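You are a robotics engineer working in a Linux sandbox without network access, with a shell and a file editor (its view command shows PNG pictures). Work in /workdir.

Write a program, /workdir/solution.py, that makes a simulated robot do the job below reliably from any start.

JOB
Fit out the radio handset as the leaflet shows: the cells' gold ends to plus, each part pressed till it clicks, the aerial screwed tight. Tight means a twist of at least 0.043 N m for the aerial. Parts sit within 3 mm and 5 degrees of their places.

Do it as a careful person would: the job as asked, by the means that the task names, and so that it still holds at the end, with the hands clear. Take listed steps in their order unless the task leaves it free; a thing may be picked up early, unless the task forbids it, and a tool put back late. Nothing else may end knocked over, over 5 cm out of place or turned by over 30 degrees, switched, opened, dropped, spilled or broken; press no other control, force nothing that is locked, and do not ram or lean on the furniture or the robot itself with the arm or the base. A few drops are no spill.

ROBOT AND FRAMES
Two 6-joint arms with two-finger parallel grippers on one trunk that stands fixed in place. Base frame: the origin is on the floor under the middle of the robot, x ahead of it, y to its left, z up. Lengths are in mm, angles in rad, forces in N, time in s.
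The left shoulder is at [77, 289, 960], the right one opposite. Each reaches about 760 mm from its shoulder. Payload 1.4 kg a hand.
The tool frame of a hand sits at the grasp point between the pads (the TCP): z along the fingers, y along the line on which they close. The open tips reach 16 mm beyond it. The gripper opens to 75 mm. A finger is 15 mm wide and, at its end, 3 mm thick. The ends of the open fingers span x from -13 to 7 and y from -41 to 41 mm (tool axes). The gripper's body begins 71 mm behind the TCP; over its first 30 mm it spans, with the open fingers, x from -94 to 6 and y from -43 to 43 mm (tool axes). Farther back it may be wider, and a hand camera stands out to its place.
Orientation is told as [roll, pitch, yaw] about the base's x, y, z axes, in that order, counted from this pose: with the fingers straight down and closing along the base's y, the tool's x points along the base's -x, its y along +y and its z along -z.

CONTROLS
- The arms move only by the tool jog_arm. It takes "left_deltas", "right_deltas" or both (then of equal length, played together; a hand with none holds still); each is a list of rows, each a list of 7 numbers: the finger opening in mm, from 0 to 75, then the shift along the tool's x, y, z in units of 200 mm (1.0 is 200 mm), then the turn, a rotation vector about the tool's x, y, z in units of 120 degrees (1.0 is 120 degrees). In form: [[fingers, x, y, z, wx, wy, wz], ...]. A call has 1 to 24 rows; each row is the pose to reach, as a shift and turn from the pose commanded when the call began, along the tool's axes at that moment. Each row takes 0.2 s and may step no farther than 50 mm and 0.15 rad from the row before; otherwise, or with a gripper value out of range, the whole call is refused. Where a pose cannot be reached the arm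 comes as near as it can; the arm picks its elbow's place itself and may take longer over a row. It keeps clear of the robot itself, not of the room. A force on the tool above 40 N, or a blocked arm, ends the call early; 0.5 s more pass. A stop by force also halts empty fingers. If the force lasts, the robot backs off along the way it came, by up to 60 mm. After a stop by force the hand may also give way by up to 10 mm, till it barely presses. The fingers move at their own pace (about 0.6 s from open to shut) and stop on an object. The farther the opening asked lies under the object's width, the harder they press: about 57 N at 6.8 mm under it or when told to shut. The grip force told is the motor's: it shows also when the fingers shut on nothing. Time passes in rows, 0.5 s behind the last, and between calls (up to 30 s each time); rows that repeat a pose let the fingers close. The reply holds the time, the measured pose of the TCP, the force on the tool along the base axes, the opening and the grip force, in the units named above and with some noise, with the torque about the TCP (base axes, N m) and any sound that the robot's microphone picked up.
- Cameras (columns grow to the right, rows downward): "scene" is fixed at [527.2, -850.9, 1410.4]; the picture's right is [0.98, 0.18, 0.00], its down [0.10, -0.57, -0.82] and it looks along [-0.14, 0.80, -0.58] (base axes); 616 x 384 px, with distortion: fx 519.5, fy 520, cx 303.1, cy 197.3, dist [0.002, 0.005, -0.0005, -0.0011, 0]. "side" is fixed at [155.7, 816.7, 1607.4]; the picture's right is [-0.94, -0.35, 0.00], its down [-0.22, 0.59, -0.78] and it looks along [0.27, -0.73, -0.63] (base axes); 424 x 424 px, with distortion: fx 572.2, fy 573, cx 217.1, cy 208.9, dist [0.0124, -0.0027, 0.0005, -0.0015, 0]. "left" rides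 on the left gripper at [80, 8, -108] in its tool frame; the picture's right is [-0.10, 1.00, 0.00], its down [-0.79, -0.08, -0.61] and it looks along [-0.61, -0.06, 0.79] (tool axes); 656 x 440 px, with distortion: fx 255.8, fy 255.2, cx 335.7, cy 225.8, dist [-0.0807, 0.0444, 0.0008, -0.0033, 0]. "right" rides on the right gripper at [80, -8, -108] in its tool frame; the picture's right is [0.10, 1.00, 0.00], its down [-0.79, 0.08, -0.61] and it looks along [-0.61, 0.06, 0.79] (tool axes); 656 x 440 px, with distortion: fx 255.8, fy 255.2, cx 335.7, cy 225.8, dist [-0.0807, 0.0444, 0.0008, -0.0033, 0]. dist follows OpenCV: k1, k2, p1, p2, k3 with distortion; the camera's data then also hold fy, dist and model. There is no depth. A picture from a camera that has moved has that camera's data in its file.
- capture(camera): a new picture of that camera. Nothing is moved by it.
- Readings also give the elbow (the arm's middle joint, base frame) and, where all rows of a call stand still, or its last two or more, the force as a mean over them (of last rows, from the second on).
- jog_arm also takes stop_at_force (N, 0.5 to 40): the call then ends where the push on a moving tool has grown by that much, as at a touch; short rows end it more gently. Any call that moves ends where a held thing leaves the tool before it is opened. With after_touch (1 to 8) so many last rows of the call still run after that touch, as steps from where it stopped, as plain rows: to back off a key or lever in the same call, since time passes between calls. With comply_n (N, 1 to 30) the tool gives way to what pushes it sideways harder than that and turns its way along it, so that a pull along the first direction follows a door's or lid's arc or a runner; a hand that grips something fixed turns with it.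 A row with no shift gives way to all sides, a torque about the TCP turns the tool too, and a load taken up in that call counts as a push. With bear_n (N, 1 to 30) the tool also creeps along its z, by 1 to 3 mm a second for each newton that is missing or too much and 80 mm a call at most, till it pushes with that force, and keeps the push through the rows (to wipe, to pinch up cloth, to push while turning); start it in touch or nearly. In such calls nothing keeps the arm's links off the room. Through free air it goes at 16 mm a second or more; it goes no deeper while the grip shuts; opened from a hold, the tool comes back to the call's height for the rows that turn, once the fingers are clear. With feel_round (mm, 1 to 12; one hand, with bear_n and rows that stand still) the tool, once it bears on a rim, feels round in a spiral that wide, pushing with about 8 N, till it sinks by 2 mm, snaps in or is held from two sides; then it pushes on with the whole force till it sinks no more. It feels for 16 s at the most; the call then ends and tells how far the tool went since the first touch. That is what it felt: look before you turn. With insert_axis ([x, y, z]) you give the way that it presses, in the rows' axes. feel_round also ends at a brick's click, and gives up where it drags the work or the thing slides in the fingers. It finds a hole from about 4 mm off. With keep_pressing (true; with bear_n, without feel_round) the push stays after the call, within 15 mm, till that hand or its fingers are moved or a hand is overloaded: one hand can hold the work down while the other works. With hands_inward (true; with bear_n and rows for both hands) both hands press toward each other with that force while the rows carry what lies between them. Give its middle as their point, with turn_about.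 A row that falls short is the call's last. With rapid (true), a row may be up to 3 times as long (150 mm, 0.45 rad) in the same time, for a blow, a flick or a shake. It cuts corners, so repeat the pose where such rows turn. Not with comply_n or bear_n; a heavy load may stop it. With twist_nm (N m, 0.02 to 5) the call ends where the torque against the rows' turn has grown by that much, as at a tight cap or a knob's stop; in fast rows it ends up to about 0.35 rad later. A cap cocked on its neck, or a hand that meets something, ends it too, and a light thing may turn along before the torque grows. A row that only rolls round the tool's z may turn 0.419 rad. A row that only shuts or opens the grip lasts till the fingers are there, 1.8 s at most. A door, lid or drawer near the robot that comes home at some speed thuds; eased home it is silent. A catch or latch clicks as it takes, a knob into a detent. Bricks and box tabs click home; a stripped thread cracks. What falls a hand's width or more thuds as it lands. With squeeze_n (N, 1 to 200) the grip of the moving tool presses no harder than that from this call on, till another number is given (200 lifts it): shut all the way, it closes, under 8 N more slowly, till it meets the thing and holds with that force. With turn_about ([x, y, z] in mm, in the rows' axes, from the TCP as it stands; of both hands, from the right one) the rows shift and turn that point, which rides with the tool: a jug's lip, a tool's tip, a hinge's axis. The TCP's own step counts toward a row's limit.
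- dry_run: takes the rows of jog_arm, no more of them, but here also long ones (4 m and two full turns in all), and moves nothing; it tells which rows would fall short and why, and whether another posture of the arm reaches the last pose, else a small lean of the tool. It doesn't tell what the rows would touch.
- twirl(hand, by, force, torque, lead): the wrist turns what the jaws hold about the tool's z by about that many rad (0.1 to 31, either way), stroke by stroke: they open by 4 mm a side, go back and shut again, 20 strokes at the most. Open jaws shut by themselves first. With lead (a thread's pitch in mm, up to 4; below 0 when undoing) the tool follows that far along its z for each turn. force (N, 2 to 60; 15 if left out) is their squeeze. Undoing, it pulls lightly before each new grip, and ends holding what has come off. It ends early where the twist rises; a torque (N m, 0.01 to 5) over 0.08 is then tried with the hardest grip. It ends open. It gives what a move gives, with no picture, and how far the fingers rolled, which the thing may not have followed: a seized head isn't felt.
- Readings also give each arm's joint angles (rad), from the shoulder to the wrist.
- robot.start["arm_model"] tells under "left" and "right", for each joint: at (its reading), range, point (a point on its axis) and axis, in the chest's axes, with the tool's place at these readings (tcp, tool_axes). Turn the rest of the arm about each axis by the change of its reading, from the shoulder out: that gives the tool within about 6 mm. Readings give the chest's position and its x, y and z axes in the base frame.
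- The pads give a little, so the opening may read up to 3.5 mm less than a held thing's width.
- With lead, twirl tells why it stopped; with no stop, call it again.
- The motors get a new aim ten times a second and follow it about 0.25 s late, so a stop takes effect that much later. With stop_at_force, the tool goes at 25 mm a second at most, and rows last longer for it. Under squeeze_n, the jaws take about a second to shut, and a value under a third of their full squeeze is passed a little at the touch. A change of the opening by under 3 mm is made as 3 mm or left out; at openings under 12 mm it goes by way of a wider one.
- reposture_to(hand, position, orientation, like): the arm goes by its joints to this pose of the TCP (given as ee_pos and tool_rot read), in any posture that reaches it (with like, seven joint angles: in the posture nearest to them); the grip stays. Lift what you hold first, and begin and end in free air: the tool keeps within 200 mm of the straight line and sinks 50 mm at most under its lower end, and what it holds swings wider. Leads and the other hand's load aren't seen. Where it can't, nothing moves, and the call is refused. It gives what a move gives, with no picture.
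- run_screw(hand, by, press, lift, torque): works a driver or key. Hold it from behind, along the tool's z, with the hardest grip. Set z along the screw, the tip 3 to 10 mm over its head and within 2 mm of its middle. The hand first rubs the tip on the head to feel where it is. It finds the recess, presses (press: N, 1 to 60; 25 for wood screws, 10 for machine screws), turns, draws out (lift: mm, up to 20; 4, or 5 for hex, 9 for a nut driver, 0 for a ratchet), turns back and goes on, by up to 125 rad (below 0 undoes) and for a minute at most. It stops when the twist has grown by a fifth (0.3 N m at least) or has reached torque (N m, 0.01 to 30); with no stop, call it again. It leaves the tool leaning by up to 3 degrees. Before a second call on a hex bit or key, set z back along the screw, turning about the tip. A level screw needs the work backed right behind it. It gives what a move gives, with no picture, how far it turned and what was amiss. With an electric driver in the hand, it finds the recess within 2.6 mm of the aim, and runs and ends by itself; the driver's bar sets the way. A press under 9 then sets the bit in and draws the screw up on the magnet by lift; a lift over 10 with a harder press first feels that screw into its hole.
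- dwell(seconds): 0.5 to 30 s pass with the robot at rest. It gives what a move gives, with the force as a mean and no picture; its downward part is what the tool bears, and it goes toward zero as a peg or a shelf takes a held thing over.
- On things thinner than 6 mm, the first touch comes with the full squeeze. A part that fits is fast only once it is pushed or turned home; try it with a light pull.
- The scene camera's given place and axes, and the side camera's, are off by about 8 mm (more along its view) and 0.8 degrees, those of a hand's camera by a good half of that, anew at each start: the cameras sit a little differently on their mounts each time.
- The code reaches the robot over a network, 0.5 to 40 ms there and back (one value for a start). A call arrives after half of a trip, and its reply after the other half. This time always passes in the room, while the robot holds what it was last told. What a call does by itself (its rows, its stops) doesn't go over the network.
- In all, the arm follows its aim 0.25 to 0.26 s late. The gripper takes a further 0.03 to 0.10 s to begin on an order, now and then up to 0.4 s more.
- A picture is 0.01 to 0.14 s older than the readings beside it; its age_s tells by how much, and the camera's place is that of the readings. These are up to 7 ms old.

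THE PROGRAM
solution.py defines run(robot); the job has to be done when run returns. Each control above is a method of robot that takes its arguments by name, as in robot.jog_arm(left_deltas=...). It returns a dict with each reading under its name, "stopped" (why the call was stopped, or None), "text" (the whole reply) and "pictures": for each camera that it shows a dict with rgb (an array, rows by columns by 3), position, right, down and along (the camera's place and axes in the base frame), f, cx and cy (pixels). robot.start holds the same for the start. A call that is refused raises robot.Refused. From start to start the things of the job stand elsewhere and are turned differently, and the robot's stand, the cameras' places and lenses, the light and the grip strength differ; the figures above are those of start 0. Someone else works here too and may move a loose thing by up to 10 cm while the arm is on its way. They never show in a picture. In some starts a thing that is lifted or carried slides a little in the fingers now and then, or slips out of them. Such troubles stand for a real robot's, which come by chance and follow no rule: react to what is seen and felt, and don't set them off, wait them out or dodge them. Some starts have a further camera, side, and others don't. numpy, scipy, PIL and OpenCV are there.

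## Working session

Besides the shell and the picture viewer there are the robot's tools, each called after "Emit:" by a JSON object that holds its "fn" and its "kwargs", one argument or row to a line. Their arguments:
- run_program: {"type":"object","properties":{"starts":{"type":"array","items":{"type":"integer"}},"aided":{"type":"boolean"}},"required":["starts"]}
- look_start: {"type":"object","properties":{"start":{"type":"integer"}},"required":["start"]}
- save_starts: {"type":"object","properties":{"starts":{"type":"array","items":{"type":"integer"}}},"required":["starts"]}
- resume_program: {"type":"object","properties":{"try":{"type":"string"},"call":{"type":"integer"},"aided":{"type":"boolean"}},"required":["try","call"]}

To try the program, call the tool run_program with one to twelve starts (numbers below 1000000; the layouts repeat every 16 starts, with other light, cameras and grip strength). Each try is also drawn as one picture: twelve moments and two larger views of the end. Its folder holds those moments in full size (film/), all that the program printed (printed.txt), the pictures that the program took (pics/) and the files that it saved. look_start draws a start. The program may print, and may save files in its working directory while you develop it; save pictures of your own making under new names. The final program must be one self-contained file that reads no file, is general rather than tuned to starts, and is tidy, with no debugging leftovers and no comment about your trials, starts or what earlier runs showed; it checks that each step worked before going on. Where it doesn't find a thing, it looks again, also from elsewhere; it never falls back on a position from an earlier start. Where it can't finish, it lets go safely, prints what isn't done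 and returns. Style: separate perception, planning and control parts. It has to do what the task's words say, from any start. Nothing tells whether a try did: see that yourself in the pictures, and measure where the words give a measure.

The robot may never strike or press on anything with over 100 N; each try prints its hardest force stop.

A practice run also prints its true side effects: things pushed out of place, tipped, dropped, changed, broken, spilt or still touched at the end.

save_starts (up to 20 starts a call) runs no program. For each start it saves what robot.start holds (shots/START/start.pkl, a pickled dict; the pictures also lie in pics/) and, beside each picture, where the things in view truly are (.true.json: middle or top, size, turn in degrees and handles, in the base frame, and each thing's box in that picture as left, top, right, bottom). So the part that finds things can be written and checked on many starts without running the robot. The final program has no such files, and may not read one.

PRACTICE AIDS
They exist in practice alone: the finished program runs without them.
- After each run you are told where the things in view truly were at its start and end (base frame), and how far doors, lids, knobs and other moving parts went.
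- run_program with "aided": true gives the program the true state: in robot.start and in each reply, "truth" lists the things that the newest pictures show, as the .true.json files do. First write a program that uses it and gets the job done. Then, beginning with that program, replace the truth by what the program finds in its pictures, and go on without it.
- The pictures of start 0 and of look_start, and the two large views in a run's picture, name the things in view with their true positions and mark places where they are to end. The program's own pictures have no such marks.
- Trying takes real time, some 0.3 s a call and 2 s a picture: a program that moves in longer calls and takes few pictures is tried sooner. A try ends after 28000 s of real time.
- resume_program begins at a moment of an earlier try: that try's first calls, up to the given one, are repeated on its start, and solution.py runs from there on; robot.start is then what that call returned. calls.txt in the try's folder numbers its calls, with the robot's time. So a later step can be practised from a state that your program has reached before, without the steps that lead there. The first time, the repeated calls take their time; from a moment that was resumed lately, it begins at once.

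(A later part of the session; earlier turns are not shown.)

Emit:
{"fn": "run_program", "kwargs": {
  "starts": [260,284,276,300,304,305,306,309,314,319]
}}

```text
start 260: the program ran to its end; ended at 1239 s after 615 calls; force stops 0; side effects: none; picture: runs/057_start260/film.png
truly, at the start (base frame, mm): radio handset middle [479.0, -11.0, 767.0], turned 2.0 degrees; green cell middle [612.0, -224.0, 747.0], turned 29.0 degrees; green cell middle [464.0, -132.0, 747.0], turned -8.0 degrees; cell cover middle [570.0, 140.0, 752.0], turned 147.0 degrees; crystal middle [433.0, 95.0, 744.0], turned 85.0 degrees; red stick knob middle [495.0, 205.0, 750.0], turned 173.0 degrees; blue stick knob middle [660.0, 227.0, 750.0], turned -169.0 degrees; aerial middle [527.0, -192.0, 798.0], turned -97.0 degrees; yellow two-by-two sloped brick middle [455.0, -415.0, 752.0], turned 87.0 degrees; black two-by-two sloped brick middle [455.0, -325.0, 752.0], turned 94.0 degrees; red two-by-two sloped brick middle [530.0, -415.0, 752.0], turned 92.0 degrees; toy wheel middle [535.0, -511.0, 754.0], turned to 0.0 degrees (shut 0.0, open 360.0); black two-by-two sloped brick middle [530.0, -325.0, 752.0], turned 97.0 degrees; toy wheel middle [535.0, -609.0, 754.0], turned to 0.0 degrees (shut 0.0, open 360.0); dark grey wheeled base middle [575.0, -560.0, 758.0], turned -90.0 degrees; cell holder middle [475.0, -186.0, 750.0], turned -97.0 degrees
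truly, at the end (base frame, mm): radio handset middle [479.0, -12.0, 767.0], turned 2.0 degrees; green cell middle [480.0, -48.0, 781.0], turned 4.0 degrees; green cell middle [480.0, -18.0, 781.0], turned 1.0 degrees; cell cover middle [480.0, -33.0, 782.0], turned -178.0 degrees; crystal middle [438.0, 27.0, 782.0], turned -178.0 degrees; red stick knob middle [420.0, -22.0, 794.0], turned -165.0 degrees; blue stick knob middle [540.0, -18.0, 794.0], turned 170.0 degrees; aerial middle [478.0, 28.0, 825.0], turned -16.0 degrees; black two-by-two sloped brick middle [455.0, -325.0, 752.0], turned 94.0 degrees; yellow two-by-two sloped brick middle [455.0, -415.0, 752.0], turned 87.0 degrees; cell holder middle [472.0, -187.0, 750.0], turned -98.0 degrees; black two-by-two sloped brick middle [530.0, -325.0, 752.0], turned 97.0 degrees; red two-by-two sloped brick middle [530.0, -415.0, 752.0], turned 92.0 degrees; red two-by-two sloped brick middle [605.0, -325.0, 752.0], turned -90.0 degrees; toy wheel middle [535.0, -511.0, 754.0], turned to 0.0 degrees (shut 0.0, open 360.0)
truly, parts that move: toy wheel turns from 0 (shut) to 360 (open) degrees: 0 at the start, 0 to 0 on the way, 0 at the end; toy wheel turns from 0 (shut) to 360 (open) degrees: 0 at the start, 0 to 0 on the way, 0 at the end; toy wheel turns from 0 (shut) to 360 (open) degrees: 0 at the start, 0 to 0 on the way, 0 at the end
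The handset is fitted out.

start 284: the program ran to its end; ended at 1218 s after 597 calls; force stops 0; side effects: none; picture: runs/057_start284/film.png
truly, at the start (base frame, mm): radio handset middle [345.0, 84.0, 767.0], turned -147.0 degrees; green cell middle [466.0, -96.0, 747.0], turned 112.0 degrees; green cell middle [300.0, -202.0, 747.0], turned -60.0 degrees; cell cover middle [521.0, 26.0, 752.0], turned -53.0 degrees; crystal middle [551.0, 187.0, 744.0], turned -166.0 degrees; red stick knob middle [538.0, 143.0, 750.0], turned 30.0 degrees; blue stick knob middle [620.0, 81.0, 750.0], turned 153.0 degrees; aerial middle [293.0, -89.0, 798.0], turned -137.0 degrees; cell holder middle [257.0, -51.0, 750.0], turned -137.0 degrees; black two-by-two sloped brick middle [180.0, -216.0, 752.0], turned 52.0 degrees; red two-by-two sloped brick middle [233.0, -269.0, 752.0], turned -135.0 degrees; red two-by-two sloped brick middle [117.0, -279.0, 752.0], turned 47.0 degrees; leaflet middle [614.0, -150.0, 873.0], turned -137.0 degrees; grey two-by-four building plate middle [170.0, -332.0, 745.0], turned -127.0 degrees
truly, at the end (base frame, mm): radio handset middle [345.0, 84.0, 767.0], turned -146.0 degrees; green cell middle [325.0, 113.0, 782.0], turned -146.0 degrees; green cell middle [341.0, 89.0, 781.0], turned -146.0 degrees; cell cover middle [333.0, 101.0, 782.0], turned 34.0 degrees; crystal middle [401.0, 72.0, 782.0], turned 34.0 degrees; red stick knob middle [390.0, 124.0, 794.0], turned -54.0 degrees; blue stick knob middle [291.0, 57.0, 794.0], turned 66.0 degrees; aerial middle [367.0, 51.0, 825.0], turned -67.0 degrees; red two-by-two sloped brick middle [233.0, -269.0, 752.0], turned -135.0 degrees; grey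 two-by-four building plate middle [170.0, -332.0, 745.0], turned -127.0 degrees; black two-by-two sloped brick middle [180.0, -216.0, 752.0], turned 52.0 degrees; leaflet middle [201.0, -568.0, 873.0], turned -135.0 degrees; red two-by-two sloped brick middle [117.0, -279.0, 752.0], turned 47.0 degrees; black two-by-two sloped brick middle [127.0, -163.0, 752.0], turned 49.0 degrees; leaflet middle [614.0, -150.0, 873.0], turned -137.0 degrees; cell holder middle [256.0, -48.0, 750.0], turned -136.0 degrees
truly, parts that move: toy wheel turns from 0 (shut) to 360 (open) degrees: 0 at the start, 0 to 0 on the way, 0 at the end
  TROUBLE the first cell is not where it was clock 181.2
  look round 0
The handset is fitted out.

start 276: the program ran to its end; ended at 1042 s after 518 calls; force stops 0; side effects: none; picture: runs/057_start276/film.png
truly, at the start (base frame, mm): radio handset middle [479.0, -11.0, 767.0], turned 2.0 degrees; green cell middle [612.0, -224.0, 747.0], turned 29.0 degrees; green cell middle [464.0, -132.0, 747.0], turned -8.0 degrees; cell cover middle [570.0, 140.0, 752.0], turned 147.0 degrees; crystal middle [433.0, 95.0, 744.0], turned 85.0 degrees; red stick knob middle [495.0, 205.0, 750.0], turned 173.0 degrees; blue stick knob middle [660.0, 227.0, 750.0], turned -169.0 degrees; aerial middle [527.0, -192.0, 798.0], turned -97.0 degrees; yellow two-by-two sloped brick middle [455.0, -415.0, 752.0], turned 87.0 degrees; black two-by-two sloped brick middle [455.0, -325.0, 752.0], turned 94.0 degrees; red two-by-two sloped brick middle [530.0, -415.0, 752.0], turned 92.0 degrees; toy wheel middle [535.0, -511.0, 754.0], turned to 0.0 degrees (shut 0.0, open 360.0); black two-by-two sloped brick middle [530.0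, -325.0, 752.0], turned 97.0 degrees; toy wheel middle [535.0, -609.0, 754.0], turned to 0.0 degrees (shut 0.0, open 360.0); dark grey wheeled base middle [575.0, -560.0, 758.0], turned -90.0 degrees; cell holder middle [475.0, -186.0, 750.0], turned -97.0 degrees
truly, at the end (base frame, mm): radio handset middle [481.0, -15.0, 767.0], turned 1.0 degrees; green cell middle [482.0, -51.0, 781.0], turned 1.0 degrees; green cell middle [481.0, -21.0, 781.0], turned 1.0 degrees; cell cover middle [481.0, -36.0, 782.0], turned -179.0 degrees; crystal middle [440.0, 25.0, 782.0], turned 2.0 degrees; red stick knob middle [421.0, -24.0, 794.0], turned 126.0 degrees; blue stick knob middle [541.0, -22.0, 794.0], turned 163.0 degrees; aerial middle [480.0, 25.0, 825.0], turned -14.0 degrees; black two-by-two sloped brick middle [455.0, -325.0, 752.0], turned 94.0 degrees; yellow two-by-two sloped brick middle [455.0, -415.0, 752.0], turned 87.0 degrees; cell holder middle [473.0, -187.0, 750.0], turned -98.0 degrees; black two-by-two sloped brick middle [530.0, -325.0, 752.0], turned 97.0 degrees; red two-by-two sloped brick middle [530.0, -415.0, 752.0], turned 92.0 degrees; red two-by-two sloped brick middle [605.0, -325.0, 752.0], turned -90.0 degrees; toy wheel middle [535.0, -511.0, 754.0], turned to 0.0 degrees (shut 0.0, open 360.0)
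truly, parts that move: toy wheel turns from 0 (shut) to 360 (open) degrees: 0 at the start, 0 to 0 on the way, 0 at the end; toy wheel turns from 0 (shut) to 360 (open) degrees: 0 at the start, 0 to 0 on the way, 0 at the end; toy wheel turns from 0 (shut) to 360 (open) degrees: 0 at the start, 0 to 0 on the way, 0 at the end
The handset is fitted out.

start 300: the program ran to its end; ended at 1108 s after 545 calls; force stops 0; side effects: none; picture: runs/057_start300/film.png
truly, at the start (base frame, mm): radio handset middle [345.0, 84.0, 767.0], turned -147.0 degrees; green cell middle [466.0, -96.0, 747.0], turned 112.0 degrees; green cell middle [300.0, -202.0, 747.0], turned -60.0 degrees; cell cover middle [521.0, 26.0, 752.0], turned -53.0 degrees; crystal middle [551.0, 187.0, 744.0], turned -166.0 degrees; red stick knob middle [538.0, 143.0, 750.0], turned 30.0 degrees; blue stick knob middle [620.0, 81.0, 750.0], turned 153.0 degrees; aerial middle [293.0, -89.0, 798.0], turned -137.0 degrees; cell holder middle [257.0, -51.0, 750.0], turned -137.0 degrees; black two-by-two sloped brick middle [127.0, -163.0, 752.0], turned 49.0 degrees; black two-by-two sloped brick middle [180.0, -216.0, 752.0], turned 52.0 degrees; red two-by-two sloped brick middle [233.0, -269.0, 752.0], turned -135.0 degrees; red two-by-two sloped brick middle [117.0, -279.0, 752.0], turned 47.0 degrees; grey two-by-four building plate middle [170.0, -332.0, 745.0], turned -127.0 degrees; leaflet middle [614.0, -150.0, 873.0], turned -137.0 degrees
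truly, at the end (base frame, mm): radio handset middle [345.0, 84.0, 767.0], turned -146.0 degrees; green cell middle [325.0, 114.0, 781.0], turned -146.0 degrees; green cell middle [342.0, 89.0, 781.0], turned -146.0 degrees; cell cover middle [334.0, 101.0, 782.0], turned 34.0 degrees; crystal middle [402.0, 72.0, 782.0], turned 35.0 degrees; red stick knob middle [391.0, 124.0, 794.0], turned 97.0 degrees; blue stick knob middle [291.0, 57.0, 794.0], turned 65.0 degrees; aerial middle [368.0, 51.0, 825.0], turned -35.0 degrees; red two-by-two sloped brick middle [233.0, -269.0, 752.0], turned -135.0 degrees; grey two-by-four building plate middle [170.0, -332.0, 745.0], turned -127.0 degrees; black two-by-two sloped brick middle [180.0, -216.0, 752.0], turned 52.0 degrees; leaflet middle [201.0, -568.0, 873.0], turned -135.0 degrees; red two-by-two sloped brick middle [117.0, -279.0, 752.0], turned 47.0 degrees; black two-by-two sloped brick middle [127.0, -163.0, 752.0], turned 49.0 degrees; leaflet middle [614.0, -150.0, 873.0], turned -137.0 degrees; cell holder middle [256.0, -49.0, 750.0], turned -137.0 degrees
truly, parts that move: toy wheel turns from 0 (shut) to 360 (open) degrees: 0 at the start, 0 to 0 on the way, 0 at the end
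The handset is fitted out.

start 304: the program ran to its end; ended at 943 s after 471 calls; force stops 0; side effects: none; picture: runs/057_start304/film.png
truly, at the start (base frame, mm): radio handset middle [512.0, -40.0, 767.0], turned -15.0 degrees; green cell middle [528.0, -178.0, 747.0], turned 19.0 degrees; green cell middle [544.0, -258.0, 747.0], turned -81.0 degrees; cell cover middle [456.0, 128.0, 752.0], turned 62.0 degrees; crystal middle [372.0, -50.0, 744.0], turned 130.0 degrees; red stick knob middle [329.0, 32.0, 750.0], turned 69.0 degrees; blue stick knob middle [362.0, 156.0, 750.0], turned 93.0 degrees; aerial middle [482.0, -198.0, 798.0], turned -77.0 degrees; yellow two-by-two sloped brick middle [405.0, -465.0, 752.0], turned 87.0 degrees; black two-by-two sloped brick middle [405.0, -375.0, 752.0], turned 94.0 degrees; red two-by-two sloped brick middle [480.0, -465.0, 752.0], turned 92.0 degrees; toy wheel middle [485.0, -561.0, 754.0], turned to 0.0 degrees (shut 0.0, open 360.0); black two-by-two sloped brick middle [480.0, -375.0, 752.0], turned 97.0 degrees; toy wheel middle [485.0, -659.0, 754.0], turned to 0.0 degrees (shut 0.0, open 360.0); dark grey wheeled base middle [525.0, -610.0, 758.0], turned -90.0 degrees; cell holder middle [431.0, -210.0, 750.0], turned -77.0 degrees
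truly, at the end (base frame, mm): radio handset middle [509.0, -41.0, 767.0], turned -15.0 degrees; green cell middle [508.0, -46.0, 781.0], turned -15.0 degrees; green cell middle [500.0, -75.0, 781.0], turned -17.0 degrees; cell cover middle [504.0, -61.0, 782.0], turned -15.0 degrees; crystal middle [481.0, 9.0, 782.0], turned 165.0 degrees; red stick knob middle [449.0, -33.0, 794.0], turned 35.0 degrees; blue stick knob middle [565.0, -64.0, 794.0], turned 63.0 degrees; aerial middle [520.0, -2.0, 825.0], turned -53.0 degrees; black two-by-two sloped brick middle [405.0, -375.0, 752.0], turned 94.0 degrees; cell holder middle [426.0, -211.0, 750.0], turned -77.0 degrees; black two-by-two sloped brick middle [480.0, -375.0, 752.0], turned 97.0 degrees; yellow two-by-two sloped brick middle [405.0, -465.0, 752.0], turned 87.0 degrees; red two-by-two sloped brick middle [480.0, -465.0, 752.0], turned 92.0 degrees; red two-by-two sloped brick middle [555.0, -375.0, 752.0], turned -90.0 degrees; grey two-by-four building plate middle [555.0, -465.0, 745.0], turned -82.0 degrees
truly, parts that move: toy wheel turns from 0 (shut) to 360 (open) degrees: 0 at the start, 0 to 0 on the way, 0 at the end; toy wheel turns from 0 (shut) to 360 (open) degrees: 0 at the start, 0 to 0 on the way, 0 at the end; toy wheel turns from 0 (shut) to 360 (open) degrees: 0 at the start, 0 to 0 on the way, 0 at the end
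The handset is fitted out.

start 305: the program ran to its end; ended at 1172 s after 551 calls; force stops 0; side effects: none; picture: runs/057_start305/film.png
truly, at the start (base frame, mm): radio handset middle [522.0, 122.0, 767.0], turned -148.0 degrees; green cell middle [470.0, -12.0, 752.0], turned -93.0 degrees; green cell middle [447.0, -125.0, 747.0], turned 16.0 degrees; cell cover middle [352.0, 49.0, 752.0], turned 43.0 degrees; crystal middle [346.0, 222.0, 744.0], turned -102.0 degrees; red stick knob middle [389.0, 289.0, 750.0], turned 104.0 degrees; blue stick knob middle [544.0, 309.0, 750.0], turned 7.0 degrees; aerial middle [492.0, -62.0, 798.0], turned -90.0 degrees; yellow two-by-two sloped brick middle [405.0, -315.0, 752.0], turned 87.0 degrees; toy wheel middle [485.0, -411.0, 754.0], turned to 0.0 degrees (shut 0.0, open 360.0); red two-by-two sloped brick middle [480.0, -315.0, 752.0], turned 92.0 degrees; black two-by-two sloped brick middle [405.0, -225.0, 752.0], turned 94.0 degrees; toy wheel middle [485.0, -509.0, 754.0], turned to 0.0 degrees (shut 0.0, open 360.0); dark grey wheeled base middle [525.0, -460.0, 758.0], turned -90.0 degrees; black two-by-two sloped brick middle [480.0, -225.0, 752.0], turned 97.0 degrees; toy wheel middle [565.0, -411.0, 754.0], turned to 0.0 degrees (shut 0.0, open 360.0)
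truly, at the end (base frame, mm): radio handset middle [519.0, 125.0, 767.0], turned -149.0 degrees; green cell middle [501.0, 156.0, 782.0], turned -148.0 degrees; green cell middle [516.0, 130.0, 781.0], turned -148.0 degrees; cell cover middle [508.0, 143.0, 782.0], turned 31.0 degrees; crystal middle [575.0, 111.0, 782.0], turned 31.0 degrees; red stick knob middle [566.0, 163.0, 794.0], turned -81.0 degrees; blue stick knob middle [464.0, 101.0, 794.0], turned 157.0 degrees; aerial middle [540.0, 91.0, 825.0], turned -29.0 degrees; yellow two-by-two sloped brick middle [405.0, -315.0, 752.0], turned 87.0 degrees; black two-by-two sloped brick middle [405.0, -225.0, 752.0], turned 94.0 degrees; red two-by-two sloped brick middle [480.0, -315.0, 752.0], turned 92.0 degrees; black two-by-two sloped brick middle [480.0, -225.0, 752.0], turned 97.0 degrees; toy wheel middle [485.0, -411.0, 754.0], turned to 0.0 degrees (shut 0.0, open 360.0); dark grey wheeled base middle [525.0, -460.0, 758.0], turned -90.0 degrees; grey two-by-four building plate middle [555.0, -315.0, 745.0], turned -82.0 degrees; red two-by-two sloped brick middle [555.0, -225.0, 752.0], turned -90.0 degrees
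truly, parts that move: toy wheel turns from 0 (shut) to 360 (open) degrees: 0 at the start, 0 to 0 on the way, 0 at the end; toy wheel turns from 0 (shut) to 360 (open) degrees: 0 at the start, 0 to 0 on the way, 0 at the end; toy wheel turns from 0 (shut) to 360 (open) degrees: 0 at the start, 0 to 0 on the way, 0 at the end; toy wheel turns from 0 (shut) to 360 (open) degrees: 0 at the start, 0 to 0 on the way, 0 at the end
  TROUBLE the red knob is not where it was clock 596.0
  look round 0
The handset is fitted out.

start 306: the program ran to its end; ended at 1242 s after 631 calls; force stops 0; side effects: none; picture: runs/057_start306/film.png
truly, at the start (base frame, mm): radio handset middle [477.0, -79.0, 767.0], turned 149.0 degrees; green cell middle [627.0, 7.0, 747.0], turned -23.0 degrees; green cell middle [354.0, 1.0, 747.0], turned -66.0 degrees; cell cover middle [548.0, 58.0, 752.0], turned -26.0 degrees; crystal middle [421.0, 90.0, 744.0], turned -153.0 degrees; red stick knob middle [446.0, 167.0, 750.0], turned 113.0 degrees; blue stick knob middle [361.0, 63.0, 750.0], turned -59.0 degrees; aerial middle [689.0, -168.0, 798.0], turned -49.0 degrees; cell holder middle [650.0, -203.0, 750.0], turned -49.0 degrees; leaflet middle [735.0, 156.0, 873.0], turned -40.0 degrees
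truly, at the end (base frame, mm): radio handset middle [476.0, -81.0, 767.0], turned 150.0 degrees; green cell middle [494.0, -49.0, 781.0], turned 148.0 degrees; green cell middle [479.0, -75.0, 781.0], turned 149.0 degrees; cell cover middle [487.0, -62.0, 782.0], turned -30.0 degrees; crystal middle [491.0, -136.0, 782.0], turned 150.0 degrees; red stick knob middle [533.0, -103.0, 794.0], turned 73.0 degrees; blue stick knob middle [428.0, -44.0, 794.0], turned -52.0 degrees; aerial middle [457.0, -115.0, 825.0], turned -17.0 degrees
truly, parts that move: toy wheel turns from 0 (shut) to 360 (open) degrees: 0 at the start, 0 to 0 on the way, 0 at the end
The handset is fitted out.

start 309: the program ran to its end; ended at 1064 s after 522 calls; force stops 0; side effects: none; picture: runs/057_start309/film.png
truly, at the start (base frame, mm): radio handset middle [522.0, -74.0, 767.0], turned 138.0 degrees; green cell middle [580.0, -223.0, 747.0], turned 60.0 degrees; green cell middle [495.0, 74.0, 747.0], turned 86.0 degrees; cell cover middle [351.0, -141.0, 752.0], turned -96.0 degrees; crystal middle [367.0, 20.0, 744.0], turned -94.0 degrees; red stick knob middle [351.0, -52.0, 750.0], turned 26.0 degrees; blue stick knob middle [434.0, 84.0, 750.0], turned 114.0 degrees; aerial middle [497.0, -245.0, 798.0], turned -76.0 degrees; cell holder middle [446.0, -258.0, 750.0], turned -76.0 degrees; black two-by-two sloped brick middle [405.0, -425.0, 752.0], turned 94.0 degrees; black two-by-two sloped brick middle [480.0, -425.0, 752.0], turned 97.0 degrees; leaflet middle [740.0, -111.0, 873.0], turned -91.0 degrees
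truly, at the end (base frame, mm): radio handset middle [521.0, -76.0, 767.0], turned 138.0 degrees; green cell middle [545.0, -49.0, 781.0], turned 138.0 degrees; green cell middle [525.0, -71.0, 781.0], turned 139.0 degrees; cell cover middle [535.0, -60.0, 782.0], turned -42.0 degrees; crystal middle [524.0, -133.0, 782.0], turned 139.0 degrees; red stick knob middle [571.0, -110.0, 794.0], turned 9.0 degrees; blue stick knob middle [482.0, -29.0, 794.0], turned 86.0 degrees; aerial middle [495.0, -105.0, 825.0], turned 0.0 degrees; black two-by-two sloped brick middle [405.0, -425.0, 752.0], turned 94.0 degrees; cell holder middle [445.0, -258.0, 750.0], turned -76.0 degrees; black two-by-two sloped brick middle [480.0, -425.0, 752.0], turned 97.0 degrees; yellow two-by-two sloped brick middle [405.0, -515.0, 752.0], turned 87.0 degrees; red two-by-two sloped brick middle [555.0, -425.0, 752.0], turned -90.0 degrees; red two-by-two sloped brick middle [480.0, -515.0, 752.0], turned 92.0 degrees
  TROUBLE the red knob is not where it was clock 552.5
  look round 0
The handset is fitted out.

start 314: the program ran to its end; ended at 1571 s after 781 calls; force stops 0; side effects: none; picture: runs/057_start314/film.png
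truly, at the start (base frame, mm): radio handset middle [516.0, -98.0, 767.0], turned 137.0 degrees; green cell middle [513.0, -336.0, 747.0], turned -165.0 degrees; green cell middle [636.0, -264.0, 747.0], turned 52.0 degrees; cell cover middle [511.0, 108.0, 752.0], turned -116.0 degrees; crystal middle [587.0, 43.0, 744.0], turned 63.0 degrees; red stick knob middle [393.0, 60.0, 750.0], turned -17.0 degrees; blue stick knob middle [421.0, 126.0, 750.0], turned 66.0 degrees; aerial middle [541.0, -274.0, 798.0], turned -97.0 degrees; yellow two-by-two sloped brick middle [455.0, -515.0, 752.0], turned 87.0 degrees; black two-by-two sloped brick middle [455.0, -425.0, 752.0], turned 94.0 degrees; red two-by-two sloped brick middle [530.0, -515.0, 752.0], turned 92.0 degrees; black two-by-two sloped brick middle [530.0, -425.0, 752.0], turned 97.0 degrees; toy wheel middle [535.0, -611.0, 754.0], turned to 0.0 degrees (shut 0.0, open 360.0); cell holder middle [489.0, -267.0, 750.0], turned -97.0 degrees; toy wheel middle [535.0, -709.0, 754.0], turned to 0.0 degrees (shut 0.0, open 360.0); grey two-by-four building plate middle [605.0, -515.0, 745.0], turned -82.0 degrees
truly, at the end (base frame, mm): radio handset middle [515.0, -98.0, 767.0], turned 137.0 degrees; green cell middle [519.0, -94.0, 781.0], turned 139.0 degrees; green cell middle [540.0, -72.0, 781.0], turned 134.0 degrees; cell cover middle [529.0, -83.0, 782.0], turned 136.0 degrees; crystal middle [516.0, -156.0, 782.0], turned -44.0 degrees; red stick knob middle [564.0, -134.0, 794.0], turned -49.0 degrees; blue stick knob middle [477.0, -51.0, 794.0], turned 107.0 degrees; aerial middle [487.0, -127.0, 825.0], turned -41.0 degrees; black two-by-two sloped brick middle [455.0, -425.0, 752.0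], turned 94.0 degrees; cell holder middle [487.0, -267.0, 750.0], turned -98.0 degrees; black two-by-two sloped brick middle [530.0, -425.0, 752.0], turned 97.0 degrees; yellow two-by-two sloped brick middle [455.0, -515.0, 752.0], turned 87.0 degrees
truly, parts that move: toy wheel turns from 0 (shut) to 360 (open) degrees: 0 at the start, 0 to 0 on the way, 0 at the end; toy wheel turns from 0 (shut) to 360 (open) degrees: 0 at the start, 0 to 0 on the way, 0 at the end; toy wheel turns from 0 (shut) to 360 (open) degrees: 0 at the start, 0 to 0 on the way, 0 at the end
  TROUBLE the crystal is not where it was clock 392.1
  look round 0
  TROUBLE the fingers did not close squarely on the crystal clock 468.6
  TROUBLE the fingers did not close squarely on the crystal clock 496.7
  TROUBLE the crystal cannot be gripped where it lies clock 522.0
  look round 1
  TROUBLE the fingers did not close squarely on the crystal clock 694.0
  TROUBLE a pose is out of reach clock 701.2
  TROUBLE the crystal cannot be gripped where it lies clock 722.9
  look round 2
  TROUBLE the fingers did not close squarely on the crystal clock 903.0
  TROUBLE a pose is out of reach clock 911.1
The handset is fitted out.

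start 319: the program ran to its end; ended at 1074 s after 532 calls; force stops 0; side effects: none; picture: runs/057_start319/film.png
truly, at the start (base frame, mm): radio handset middle [540.0, 68.0, 767.0], turned 171.0 degrees; green cell middle [400.0, -134.0, 747.0], turned 150.0 degrees; green cell middle [623.0, -112.0, 747.0], turned -175.0 degrees; cell cover middle [537.0, 215.0, 752.0], turned 58.0 degrees; crystal middle [448.0, 199.0, 744.0], turned 170.0 degrees; red stick knob middle [392.0, 268.0, 750.0], turned -140.0 degrees; blue stick knob middle [406.0, 185.0, 750.0], turned 175.0 degrees; aerial middle [506.0, -57.0, 798.0], turned -79.0 degrees; yellow two-by-two sloped brick middle [455.0, -315.0, 752.0], turned 87.0 degrees; toy wheel middle [535.0, -411.0, 754.0], turned to 0.0 degrees (shut 0.0, open 360.0); toy wheel middle [535.0, -509.0, 754.0], turned to 0.0 degrees (shut 0.0, open 360.0); cell holder middle [455.0, -68.0, 750.0], turned -79.0 degrees; black two-by-two sloped brick middle [455.0, -225.0, 752.0], turned 94.0 degrees; red two-by-two sloped brick middle [530.0, -315.0, 752.0], turned 92.0 degrees; dark grey wheeled base middle [575.0, -460.0, 758.0], turned -90.0 degrees; black two-by-four brick middle [530.0, -605.0, 752.0], turned -96.0 degrees
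truly, at the end (base frame, mm): radio handset middle [540.0, 66.0, 767.0], turned 172.0 degrees; green cell middle [541.0, 72.0, 781.0], turned 171.0 degrees; green cell middle [546.0, 101.0, 781.0], turned 170.0 degrees; cell cover middle [544.0, 86.0, 782.0], turned -8.0 degrees; crystal middle [574.0, 19.0, 782.0], turned 172.0 degrees; red stick knob middle [601.0, 65.0, 794.0], turned 149.0 degrees; blue stick knob middle [482.0, 82.0, 794.0], turned -168.0 degrees; aerial middle [535.0, 26.0, 825.0], turned -18.0 degrees; yellow two-by-two sloped brick middle [455.0, -315.0, 752.0], turned 87.0 degrees; black two-by-two sloped brick middle [455.0, -225.0, 752.0], turned 94.0 degrees; red two-by-two sloped brick middle [530.0, -315.0, 752.0], turned 92.0 degrees; black two-by-two sloped brick middle [530.0, -225.0, 752.0], turned 97.0 degrees; toy wheel middle [535.0, -411.0, 754.0], turned to 0.0 degrees (shut 0.0, open 360.0); dark grey wheeled base middle [575.0, -460.0, 758.0], turned -90.0 degrees; cell holder middle [452.0, -65.0, 750.0], turned -79.0 degrees; toy wheel middle [535.0, -509.0, 754.0], turned to 0.0 degrees (shut 0.0, open 360.0)
truly, parts that move: toy wheel turns from 0 (shut) to 360 (open) degrees: 0 at the start, 0 to 0 on the way, 0 at the end; toy wheel turns from 0 (shut) to 360 (open) degrees: 0 at the start, 0 to 0 on the way, 0 at the end; toy wheel turns from 0 (shut) to 360 (open) degrees: 0 at the start, 0 to 0 on the way, 0 at the end; toy wheel turns from 0 (shut) to 360 (open) degrees: 0 at the start, 0 to 0 on the way, 0 at the end
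  TROUBLE the crystal is not where it was clock 403.3
  look round 0
The handset is fitted out.
```

```bash
cd /workdir && cp -r src tmp/src_v9; for r in runs/057*; do awk -v r=$r '/deliver .* seat/{name=$2" "$3; lean=$0; sub(/.*lean /,"",lean); sub(/ .*/,"",lean); n=0; s=""} /    try /{n++; s=s" "$NF} /FITTED|TROUBLE|poke|screw/{ if(n>=2) print r, name, "lean", lean, n, s; n=0}' $r/log.txt; done; awk '/FITTED cover/{p=1} p{print} /FITTED crystal/{exit}' runs/057_start314/log.txt | grep -v 'held False\|handset moved\|path\| trim \|fits' | cut -c1-170
```

```text
runs/057_start260 crystal seat lean 14 3  5.9 5.8 -0.7
runs/057_start260 red knob lean 7 6  8.5 8.5 8.6 8.8 8.7 0.9
runs/057_start276 crystal seat lean 14 2  6.4 0.3
runs/057_start276 red knob lean 0 2  9.1 0.8
runs/057_start284 cover seat lean 14 2  14.3 0.3
runs/057_start284 red knob lean 0 2  7.6 -0.3
runs/057_start284 blue knob lean 30 3  6.4 6.0 -1.3
runs/057_start300 cover seat lean 15 2  14.4 0.4
runs/057_start300 blue knob lean 30 4  6.4 6.5 6.1 -1.5
runs/057_start304 blue knob lean 31 2  10.2 2.4
runs/057_start306 aerial seat lean 45 9  1.3 1.3 0.9 1.1 0.7 0.9 8.6 0.8 3.2
runs/057_start314 blue knob lean 22 3  8.1 8.2 0.1
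runs/057_start319 red knob lean 30 2  8.7 0.5
FITTED cover clock 373.2
  @185 
  take crystal left cost 12.6 lean 37 skew 0.0 opening 36 [586.0  43.0 741.3]
      [d017]
    part None
      [d018]
    part None
      [d019]
    part None
  TROUBLE the crystal is not where it was clock 392.1
  @198 
  look round 0
  found crystal [668.6  16.7 741.3] tilt 90 0.92
  found red knob [391.8  59.4 747.5] tilt 0 1.00
  found blue knob [419.3 125.8 747.5] tilt 0 1.00
  found aerial [ 540.2 -273.8  795.2] tilt 0 0.92
  @227 
  take crystal left cost 13.2 lean 49 skew 0.0 opening 36 [668.6  16.7 741.3]
      [d020]
    part [-3.5  3.0 -0.1  0.1  0.0 -0.1]
      [d021]
    part [-2.8  1.6 -0.7  0.0  0.1 -0.1]
    width 0.0 of 16.0 [-1.9  0.1  1.4 -0.1 -0.2 -0.0]
  TROUBLE the fingers did not close squarely on the crystal clock 468.6
  @241 
  take crystal left cost 15.7 lean 49 skew 0.0 opening 36 [662.3  21.3 740.5]
      [d022]
    part [13.1 -8.5  0.1 -0.0  0.2 28.1]
      [d023]
    part [-4.2 -1.4 -0.9  0.0  0.1  1.5]
      [d024]
    part [-2.2  0.1 -0.6  0.0  0.1 -0.1]
    width 0.0 of 16.0 [-0.8  0.3  0.7 -0.2  0.2  0.1]
  TROUBLE the fingers did not close squarely on the crystal clock 496.7
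  @257 
  take crystal left cost 21.7 lean 44 skew -0.6 opening 53 [669.0  11.5 739.1]
      [d025]
    part [10.6 -1.4  0.0 -0.0  0.1 -0.1]
      [d026]
    part [ 0.2 -0.2 -0.1 -0.1  0.2  0.3]
    width 14.6 of 16.0 [-1.0  1.6 -0.5  0.1 -0.4  0.5]
  @267 
  TROUBLE the crystal cannot be gripped where it lies clock 522.0
  @270 
  look round 1
  found crystal [683.4   3.5 741.2] tilt 90 0.92
  found red knob [391.7  59.6 747.5] tilt 0 1.00
  found blue knob [419.1 126.1 747.5] tilt 0 1.00
  found aerial [ 539.9 -273.8  795.7] tilt 0 1.00
  @339 
  take crystal left cost 18.3 lean 49 skew 0.3 opening 43 [683.4   3.5 741.2]
      [d027]
    part [-4.2  2.2 -0.1 -0.0  0.1  0.3]
      [d028]
    part [-4.0  1.2 -1.0 -0.0  0.0 -2.0]
      [d029]
    part [-0.1  0.4 -0.3 -0.0  0.1 -0.0]
    width 0.0 of 16.0 [-2.9 -0.7  0.3  0.0 -0.5 -0.1]
  TROUBLE the fingers did not close squarely on the crystal clock 694.0
  @353 
  take crystal left cost 21.4 lean 49 skew 0.0 opening 36 [675.2   7.2 739.7]
      [d030]
    part [  9.5  -0.3   0.0   0.0   0.1 -11.8]
  TROUBLE a pose is out of reach clock 701.2
  @358 
  take crystal left cost 26.5 lean 49 skew 0.3 opening 39 [684.7   6.9 739.8]
      [d031]
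    part [ 0.4 -0.3 -0.0  0.0  0.1  1.0]
      [d032]
    part [-1.8  0.9 -0.5 -0.0  0.1 -0.8]
    width 14.6 of 16.0 [-0.8 -1.1  1.3 -0.7  0.3 -0.4]
  @368 
  TROUBLE the crystal cannot be gripped where it lies clock 722.9
  @371 
  look round 2
  found crystal [690.4   5.4 741.4] tilt 90 0.86
  found red knob [391.9  59.6 747.4] tilt 0 1.00
  found blue knob [419.4 126.4 747.4] tilt 0 1.00
  found aerial [ 540.0 -274.0  795.6] tilt 0 0.99
  @440 
  take crystal left cost 24.6 lean 49 skew 0.0 opening 28 [690.4   5.4 741.4]
      [d033]
    part [-4.9  3.0 -0.1  0.0  0.1 -0.9]
      [d034]
    part [-3.5  2.8 -1.0  0.1  0.0 -0.1]
      [d035]
    part [-0.6  0.4 -0.3  0.1  0.0  0.0]
    width 0.0 of 16.0 [-1.7  1.0  1.2 -0.1 -0.3  0.2]
  TROUBLE the fingers did not close squarely on the crystal clock 903.0
  @456 
  take crystal left cost 21.9 lean 49 skew 0.6 opening 53 [681.3  11.7 740.0]
      [d036]
    part [ 5.6 -5.2 -0.0  0.0  0.1  2.2]
  TROUBLE a pose is out of reach clock 911.1
  @461 
  take crystal left cost 26.3 lean 49 skew 0.3 opening 43 [686.9   6.5 739.9]
      [d037]
    part [ 0.8 -0.2 -0.0  0.0  0.1 -1.7]
      [d038]
    part [-1.7  0.3 -0.5 -0.0  0.1 -1.2]
    width 14.6 of 16.0 [-1.9 -0.9  2.8 -0.6 -0.6 -0.9]
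  @469 
  take crystal left cost 27.2 lean 49 skew 0.0 opening 36 [686.7   7.7 739.4]
      [d039]
    part [ 9.5 -1.7  0.1  0.0  0.0  2.1]
      [d040]
    part None
    width 14.9 of 16.0 [-0.6 -2.1  1.7 -0.1 -0.7 -0.0]
      [d041]
  @478 
  deliver crystal relay lean -39 [401.7 -18.9 767.1] cost 8
      [d042]
  @486 
  take crystal right cost 1.3 lean 8 skew 0.0 opening 36 [409.5  -9.3 749.5]
      [d043]
    part [ 0.4 -0.6 -0.0  0.1 -0.0 -1.5]
      [d044]
    part [-0.3  0.1 -0.1  0.1 -0.1  0.5]
    width 14.9 of 16.0 [-1.4 -0.1  0.3 -0.0 -0.2  0.5]
      [d045]
  @498 
  deliver crystal seat lean 6 [ 516.9 -155.9  798.8] cost 1
      [d046]
      [d047]
    trimmed [-3.2 -5.8 26.7] [-0.1  0.5 -0.0] [-3.3 -1.4  0.1] w 14.9 
    lowered [-0.1  0.6  2.4] [ 2.2 -0.7  0.0] [-6.6 -1.9  1.0] w 14.9 
    sunk [-1.2  0.9  0.6] [ 2.1 -0.6 -0.1] [ 0.1 -1.2  4.5] w 14.9 
    try [0.0 0.0] sight [ 0.1 -1.0] height 0.6
    10 [-0.1  0.8 -0.8] [ 2.1 -0.7 -0.0] [-1.4 -0.9  7.7] w 14.9 
    16 [-0.0  0.5 -2.3] [ 2.1 -0.7  0.0] [-1.9  0.1 13.9] w 14.9 snap
FITTED crystal clock 1033.9
```

```bash
cd /workdir && awk '/FITTED blue/{p=1} p{print} /screw/{exit}' runs/057_start306/log.txt | grep -v 'path\| trim \|fits\|\[d' | cut -c1-150 | head -90; cat exp/log.py | head -70
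```

```text
FITTED blue knob clock 681.4
  @341 
  take aerial right cost 9.0 lean 45 skew 0.0 opening 34 [ 688.2 -168.2  795.6]
    part [-1.7 -1.6 -0.7  0.1 -0.1 -4.4]
    part [-0.1  0.4 -0.1  0.0  0.0  0.3]
    width 13.7 of 14.5 [ 0.1 -0.6 -0.9  0.1  0.1  0.5]
    held False [-0.3  0.0 -0.2] [ 0.0  0.0 -0.0] w 13.7
  @351 
  deliver aerial seat lean 45 [ 447.2 -110.2  798.8] cost 7
    held False [-0.0 -0.2 -0.0] [-0.1 -0.0  0.1] w 13.7
    handset moved [-0.2  0.4  0.6 -0.2 -0.1 -0.1]
    held None [0.0 0.0 0.0] [0.0 0.0 0.0] w 13.7
    handset moved [ 0.7 -0.2 -0.1  0.1 -0.0 -0.2]
    trimmed [-1.5 -1.1 12.3] [-0.0 -0.8  0.0] [-2.6 -0.5  0.2] w 13.7 
    lowered [-1.6 -1.8  9.0] [ 0.0 -1.2  0.2] [-5.7 -1.6  5.4] w 13.7 
    sunk [-3.0 -6.7  1.3] [-1.1 -1.2  0.7] [1.4 0.2 1.8] w 13.7 
    try [0.0 0.0] sight [ 0.1 -1.0] height 1.3
    pull None [-1.7 -1.1 20.2] [-1.6  0.2 -2.2]
    held None [0.0 0.0 0.0] [0.0 0.0 0.0] w 13.7
    handset moved [-0.3  0.3 -0.0 -0.1  0.0 -0.1]
    trimmed [-1.1 -5.8 14.9] [-0.2 -0.1  0.2] [-2.7 -1.0  0.6] w 13.7 
    lowered [ 0.4 -5.8  9.1] [ 0.2 -0.8  0.4] [-5.4 -1.7  6.9] w 13.7 
    sunk [ 0.5 -7.9  1.3] [-0.0 -0.8  0.8] [-0.4 -0.1  4.0] w 13.7 
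    try [ 1.0 -3.8] sight [ 0.1 -1.0] height 1.3
    pull None [-1.4 -0.7 19.7] [ 0.2  0.4 -2.3]
    held None [0.0 0.0 0.0] [0.0 0.0 0.0] w 13.7
    handset moved [ 0.3  0.3  0.2  0.0 -0.1  0.1]
    trimmed [-0.5 -4.4 12.9] [-0.1 -0.2 -0.0] [-2.0 -0.4  0.0] w 13.7 
    lowered [ 0.7 -3.8  8.9] [ 0.2 -0.6  0.0] [-5.1 -2.4  7.9] w 13.7 
    sunk [-0.4 -7.3  0.9] [-0.5 -0.5  0.4] [0.4 0.2 3.3] w 13.7 
    try [ 1.0 -2.8] sight [ 0.1 -1.0] height 0.9
    pull None [-1.8 -0.3 20.5] [-2.0  0.6 -3.3]
    held None [0.0 0.0 0.0] [0.0 0.0 0.0] w 13.7
    handset moved [-0.0  0.3 -0.2  0.1  0.1 -0.2]
    trimmed [-1.1 -3.6 14.8] [-0.1 -0.3  0.3] [-3.1 -0.5  0.3] w 13.7 
    lowered [-0.2 -4.1  8.8] [ 0.1 -1.0  0.5] [-5.6 -2.8  6.5] w 13.7 
    sunk [-1.2 -7.7  1.1] [-0.6 -0.8  0.8] [ 0.1 -0.1  3.9] w 13.7 
    try [ 0.7 -1.4] sight [ 0.1 -1.0] height 1.1
    pull None [-1.9 -1.4 20.0] [-1.0 -0.3 -2.3]
    held None [0.0 0.0 0.0] [0.0 0.0 0.0] w 13.7
    handset moved [-0.1  0.2  0.1  0.0 -0.0  0.0]
    trimmed [-0.7 -2.9 13.3] [-0.1 -0.2 -0.0] [-2.4 -0.2 -0.0] w 13.7 
    lowered [ 0.6 -3.1  8.9] [ 0.1 -0.6  0.1] [-5.0 -1.6  7.6] w 13.7 
    sunk [-1.1 -6.8  0.7] [-0.8 -0.7  0.5] [ 0.8 -0.4  2.3] w 13.7 
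    try [ 1.1 -1.1] sight [ 0.1 -1.0] height 0.7
    pull None [-2.5  0.7 20.7] [-1.4  0.1 -3.1]
    held None [0.0 0.0 0.0] [0.0 0.0 0.0] w 13.7
    handset moved [ 0.1  0.5 -0.0 -0.1 -0.1 -0.0]
    trimmed [-1.1 -2.3 14.1] [ 0.4  0.1 -0.0] [-2.4 -0.7  0.2] w 13.7 
    lowered [-0.2 -2.1  8.7] [ 0.8 -0.5  0.1] [-6.2 -2.4  5.6] w 13.7 
    sunk [-2.0 -7.5  0.9] [-0.4 -0.3  0.5] [1.2 0.0 3.7] w 13.7 
    try [ 0.8 -0.2] sight [ 0.1 -1.0] height 0.9
    pull None [-1.5 -0.6 19.8] [-1.7  0.5 -2.0]
    held None [0.0 0.0 0.0] [0.0 0.0 0.0] w 13.7
    handset moved [-0.1  0.1 -0.2  0.1  0.1 -0.1]
    trimmed [-0.9 -1.6 15.2] [-0.4 -0.4  0.2] [-1.6 -0.3 -0.3] w 13.7 
    lowered [ 1.1 -0.8  9.0] [ 0.1 -1.0  0.3] [-4.9 -2.5  7.3] w 13.7 
    sunk [-1.4 -5.7  8.6] [-1.3 -0.4  0.5] [-1.0 -1.1  7.2] w 13.7 
    try [1.1 0.6] sight [ 0.1 -1.0] height 8.6
    pull None [-1.7 -0.8 19.9] [-0.4  0.4 -2.7]
    held None [0.0 0.0 0.0] [0.0 0.0 0.0] w 13.7
    handset moved [-0.1  0.1  0.2  0.1 -0.0  0.0]
    trimmed [ 1.0 -4.9 12.2] [ 0.1 -0.4 -0.2] [-2.2 -0.5  0.0] w 13.7 
    lowered [ 1.7 -4.1  8.6] [ 0.4 -0.7 -0.2] [-5.0 -2.3  6.9] w 13.7 
    sunk [ 1.0 -7.5  0.8] [-0.3 -0.6  0.2] [ 0.2 -1.2  2.7] w 13.7 
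    try [ 2.3 -3.9] sight [ 0.1 -1.0] height 0.8
    pull None [-1.6 -0.6 20.3] [-0.6  0.7 -3.1]
    held None [0.0 0.0 0.0] [0.0 0.0 0.0] w 13.7
    handset moved [ 0.1  0.4 -0.1 -0.2 -0.1 -0.1]
    trimmed [-2.0 -0.8 15.1] [ 0.2 -0.1 -0.1] [-1.5 -0.2  0.2] w 13.7 
    lowered [-0.6  2.2  3.7] [ 1.3 -0.9 -0.1] [-4.8 -1.5  4.8] w 13.7 
    sunk [0.1 2.4 3.2] [ 1.4 -0.8  0.1] [-4.3 -2.4  6.6] w 13.7 
    try [0.3 1.3] sight [ 0.1 -1.0] height 3.2
  @501 
  screw right angle 97 lean 28


import pickle,os,re,time,sys
np.set_printoptions(precision=1,suppress=True,linewidth=190,floatmode='fixed')
_LOG=open('log.txt','w')
def log(*a):
    _LOG.write(' '.join(str(x) for x in a)+'\n'); _LOG.flush()
_print=print
def print(*a):
    log(*a)
    if not str(a[0]).startswith(' ') or 'TROUBLE' in str(a[0]) or 'look round' in str(a[0]):
        if not str(a[0]).startswith(('FITTED','calibrated')): _print(*a)
def u8(rgb): return (np.clip(rgb/1.25,0,1)**.8*255).astype(np.uint8)
NPIC=[0]
def snap(name,v,items=(),zoom=2):
    im=u8(v.rgb/v.white); im=np.where(v.hidden[...,None]>0,np.uint8(im*.8+np.array([30,0,30])),im); im=cv2.resize(im,None,fx=zoom,fy=zoom,interpolation=cv2.INTER_CUBIC)
    for T,pcs in items:
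        for col,pl,px,o in outline(v,T,pcs):
            e=edge_offsets(v,col,px,o,3)
            for p,k in zip(px,e): cv2.circle(im,tuple(((p+.5)*zoom-.5).round().astype(int).tolist()),1,(0,255,0) if abs(k)<1.3 else (255,0,255) if k!=k else (255,255,0),-1)
    NPIC[0]+=1; cv2.imwrite('d%03d_%s.jpg'%(NPIC[0],name),im[...,::-1]); log('      [d%03d]'%NPIC[0])
    pickle.dump((dict(focal=v.focal,centre=v.centre,dist=v.dist,pose=v.pose,hidden=v.hidden,rgb=v.rgb,white=v.white),[T for T,_ in items]),open('d%03d_%s.pkl'%(NPIC[0],name),'wb'))
def deg(T): v=untwist(T); return np.r_[v[:3],np.degrees(v[3:])]
def lean(T): return np.degrees(np.pi-tilt_of(T))*np.sign(-T[2,0]+1e-6)
_get_ready=Bench.get_ready
def get_ready(self):
    _get_ready(self); w=self.world
    pickle.dump(dict(H=w.handset,models={s:(a.model.told_mount,a.model.errors,a.whites) for s,a in self.arms.items()},parts=[p.pose for p in w.parts],holder=w.holder,leaflet=w.leaflet and tuple(w.leaflet),clutter=[tuple(b) for b in w.clutter],ground=w.ground),open('world.pkl','wb'))
Bench.get_ready=get_ready
_TRUTH={}
_look=Arm.look
def look(self):
    cap=self.robot.capture
    class R:
        def __getattr__(s,k): return getattr(robot,k)
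        def capture(s,**k):
            r=cap(**k); _TRUTH['t']=r.get('truth') or []; return r
    robot=self.robot; self.robot=R()
    try: return _look(self)
    finally: self.robot=robot
Arm.look=look
def tell(*names):
    t=_TRUTH.get('t',[]); t=t if isinstance(t,list) else t.get('things',[])
    s=[(x['name'][:8],x['centre'],x.get('yaw'),x.get('tilt')) for x in t if any(n in x['name'] for n in names)]
    if s: log('     T',*s)
import io
class _P(pickle.Pickler):
    def persistent_id(s,o):
        if isinstance(o,Kind): return ('k',o.name)
        if isinstance(o,type) and globals().get(o.__name__) is o and o.__module__==Kind.__module__: return ('c',o.__name__)
        if isinstance(o,Counted): return ('r',0)
        if o is X or o is Y or o is Z: return ('a',int(o.argmax()))
class _U(pickle.Unpickler):
    robot=None
    def persistent_load(s,p):
        if p[0]=='k': return next(k for k in globals().values() if isinstance(k,Kind) and k.name==p[1])
        return globals()[p[1]] if p[0]=='c' else (X,Y,Z)[p[1]] if p[0]=='a' else s.robot
class Counted:
    n=0
    def __init__(s,r): s.r=r; s.start=r.start; s.Refused=r.Refused
    def __getattr__(s,k):
        f=getattr(s.r,k)
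        def call(**a):
            Counted.n+=1; return f(**a)
        return call
def save_state(bench,tag=''):
    keep={s:a.reply for s,a in bench.arms.items()}
    for a in bench.arms.values(): a.reply={k:v for k,v in a.reply.items() if k not in('pictures','truth')}
    _P(open('s%04d.pkl'%Counted.n,'wb')).dump(bench); log('  @%d'%Counted.n,tag)
    for s,a in bench.arms.items(): a.reply=keep[s]
```

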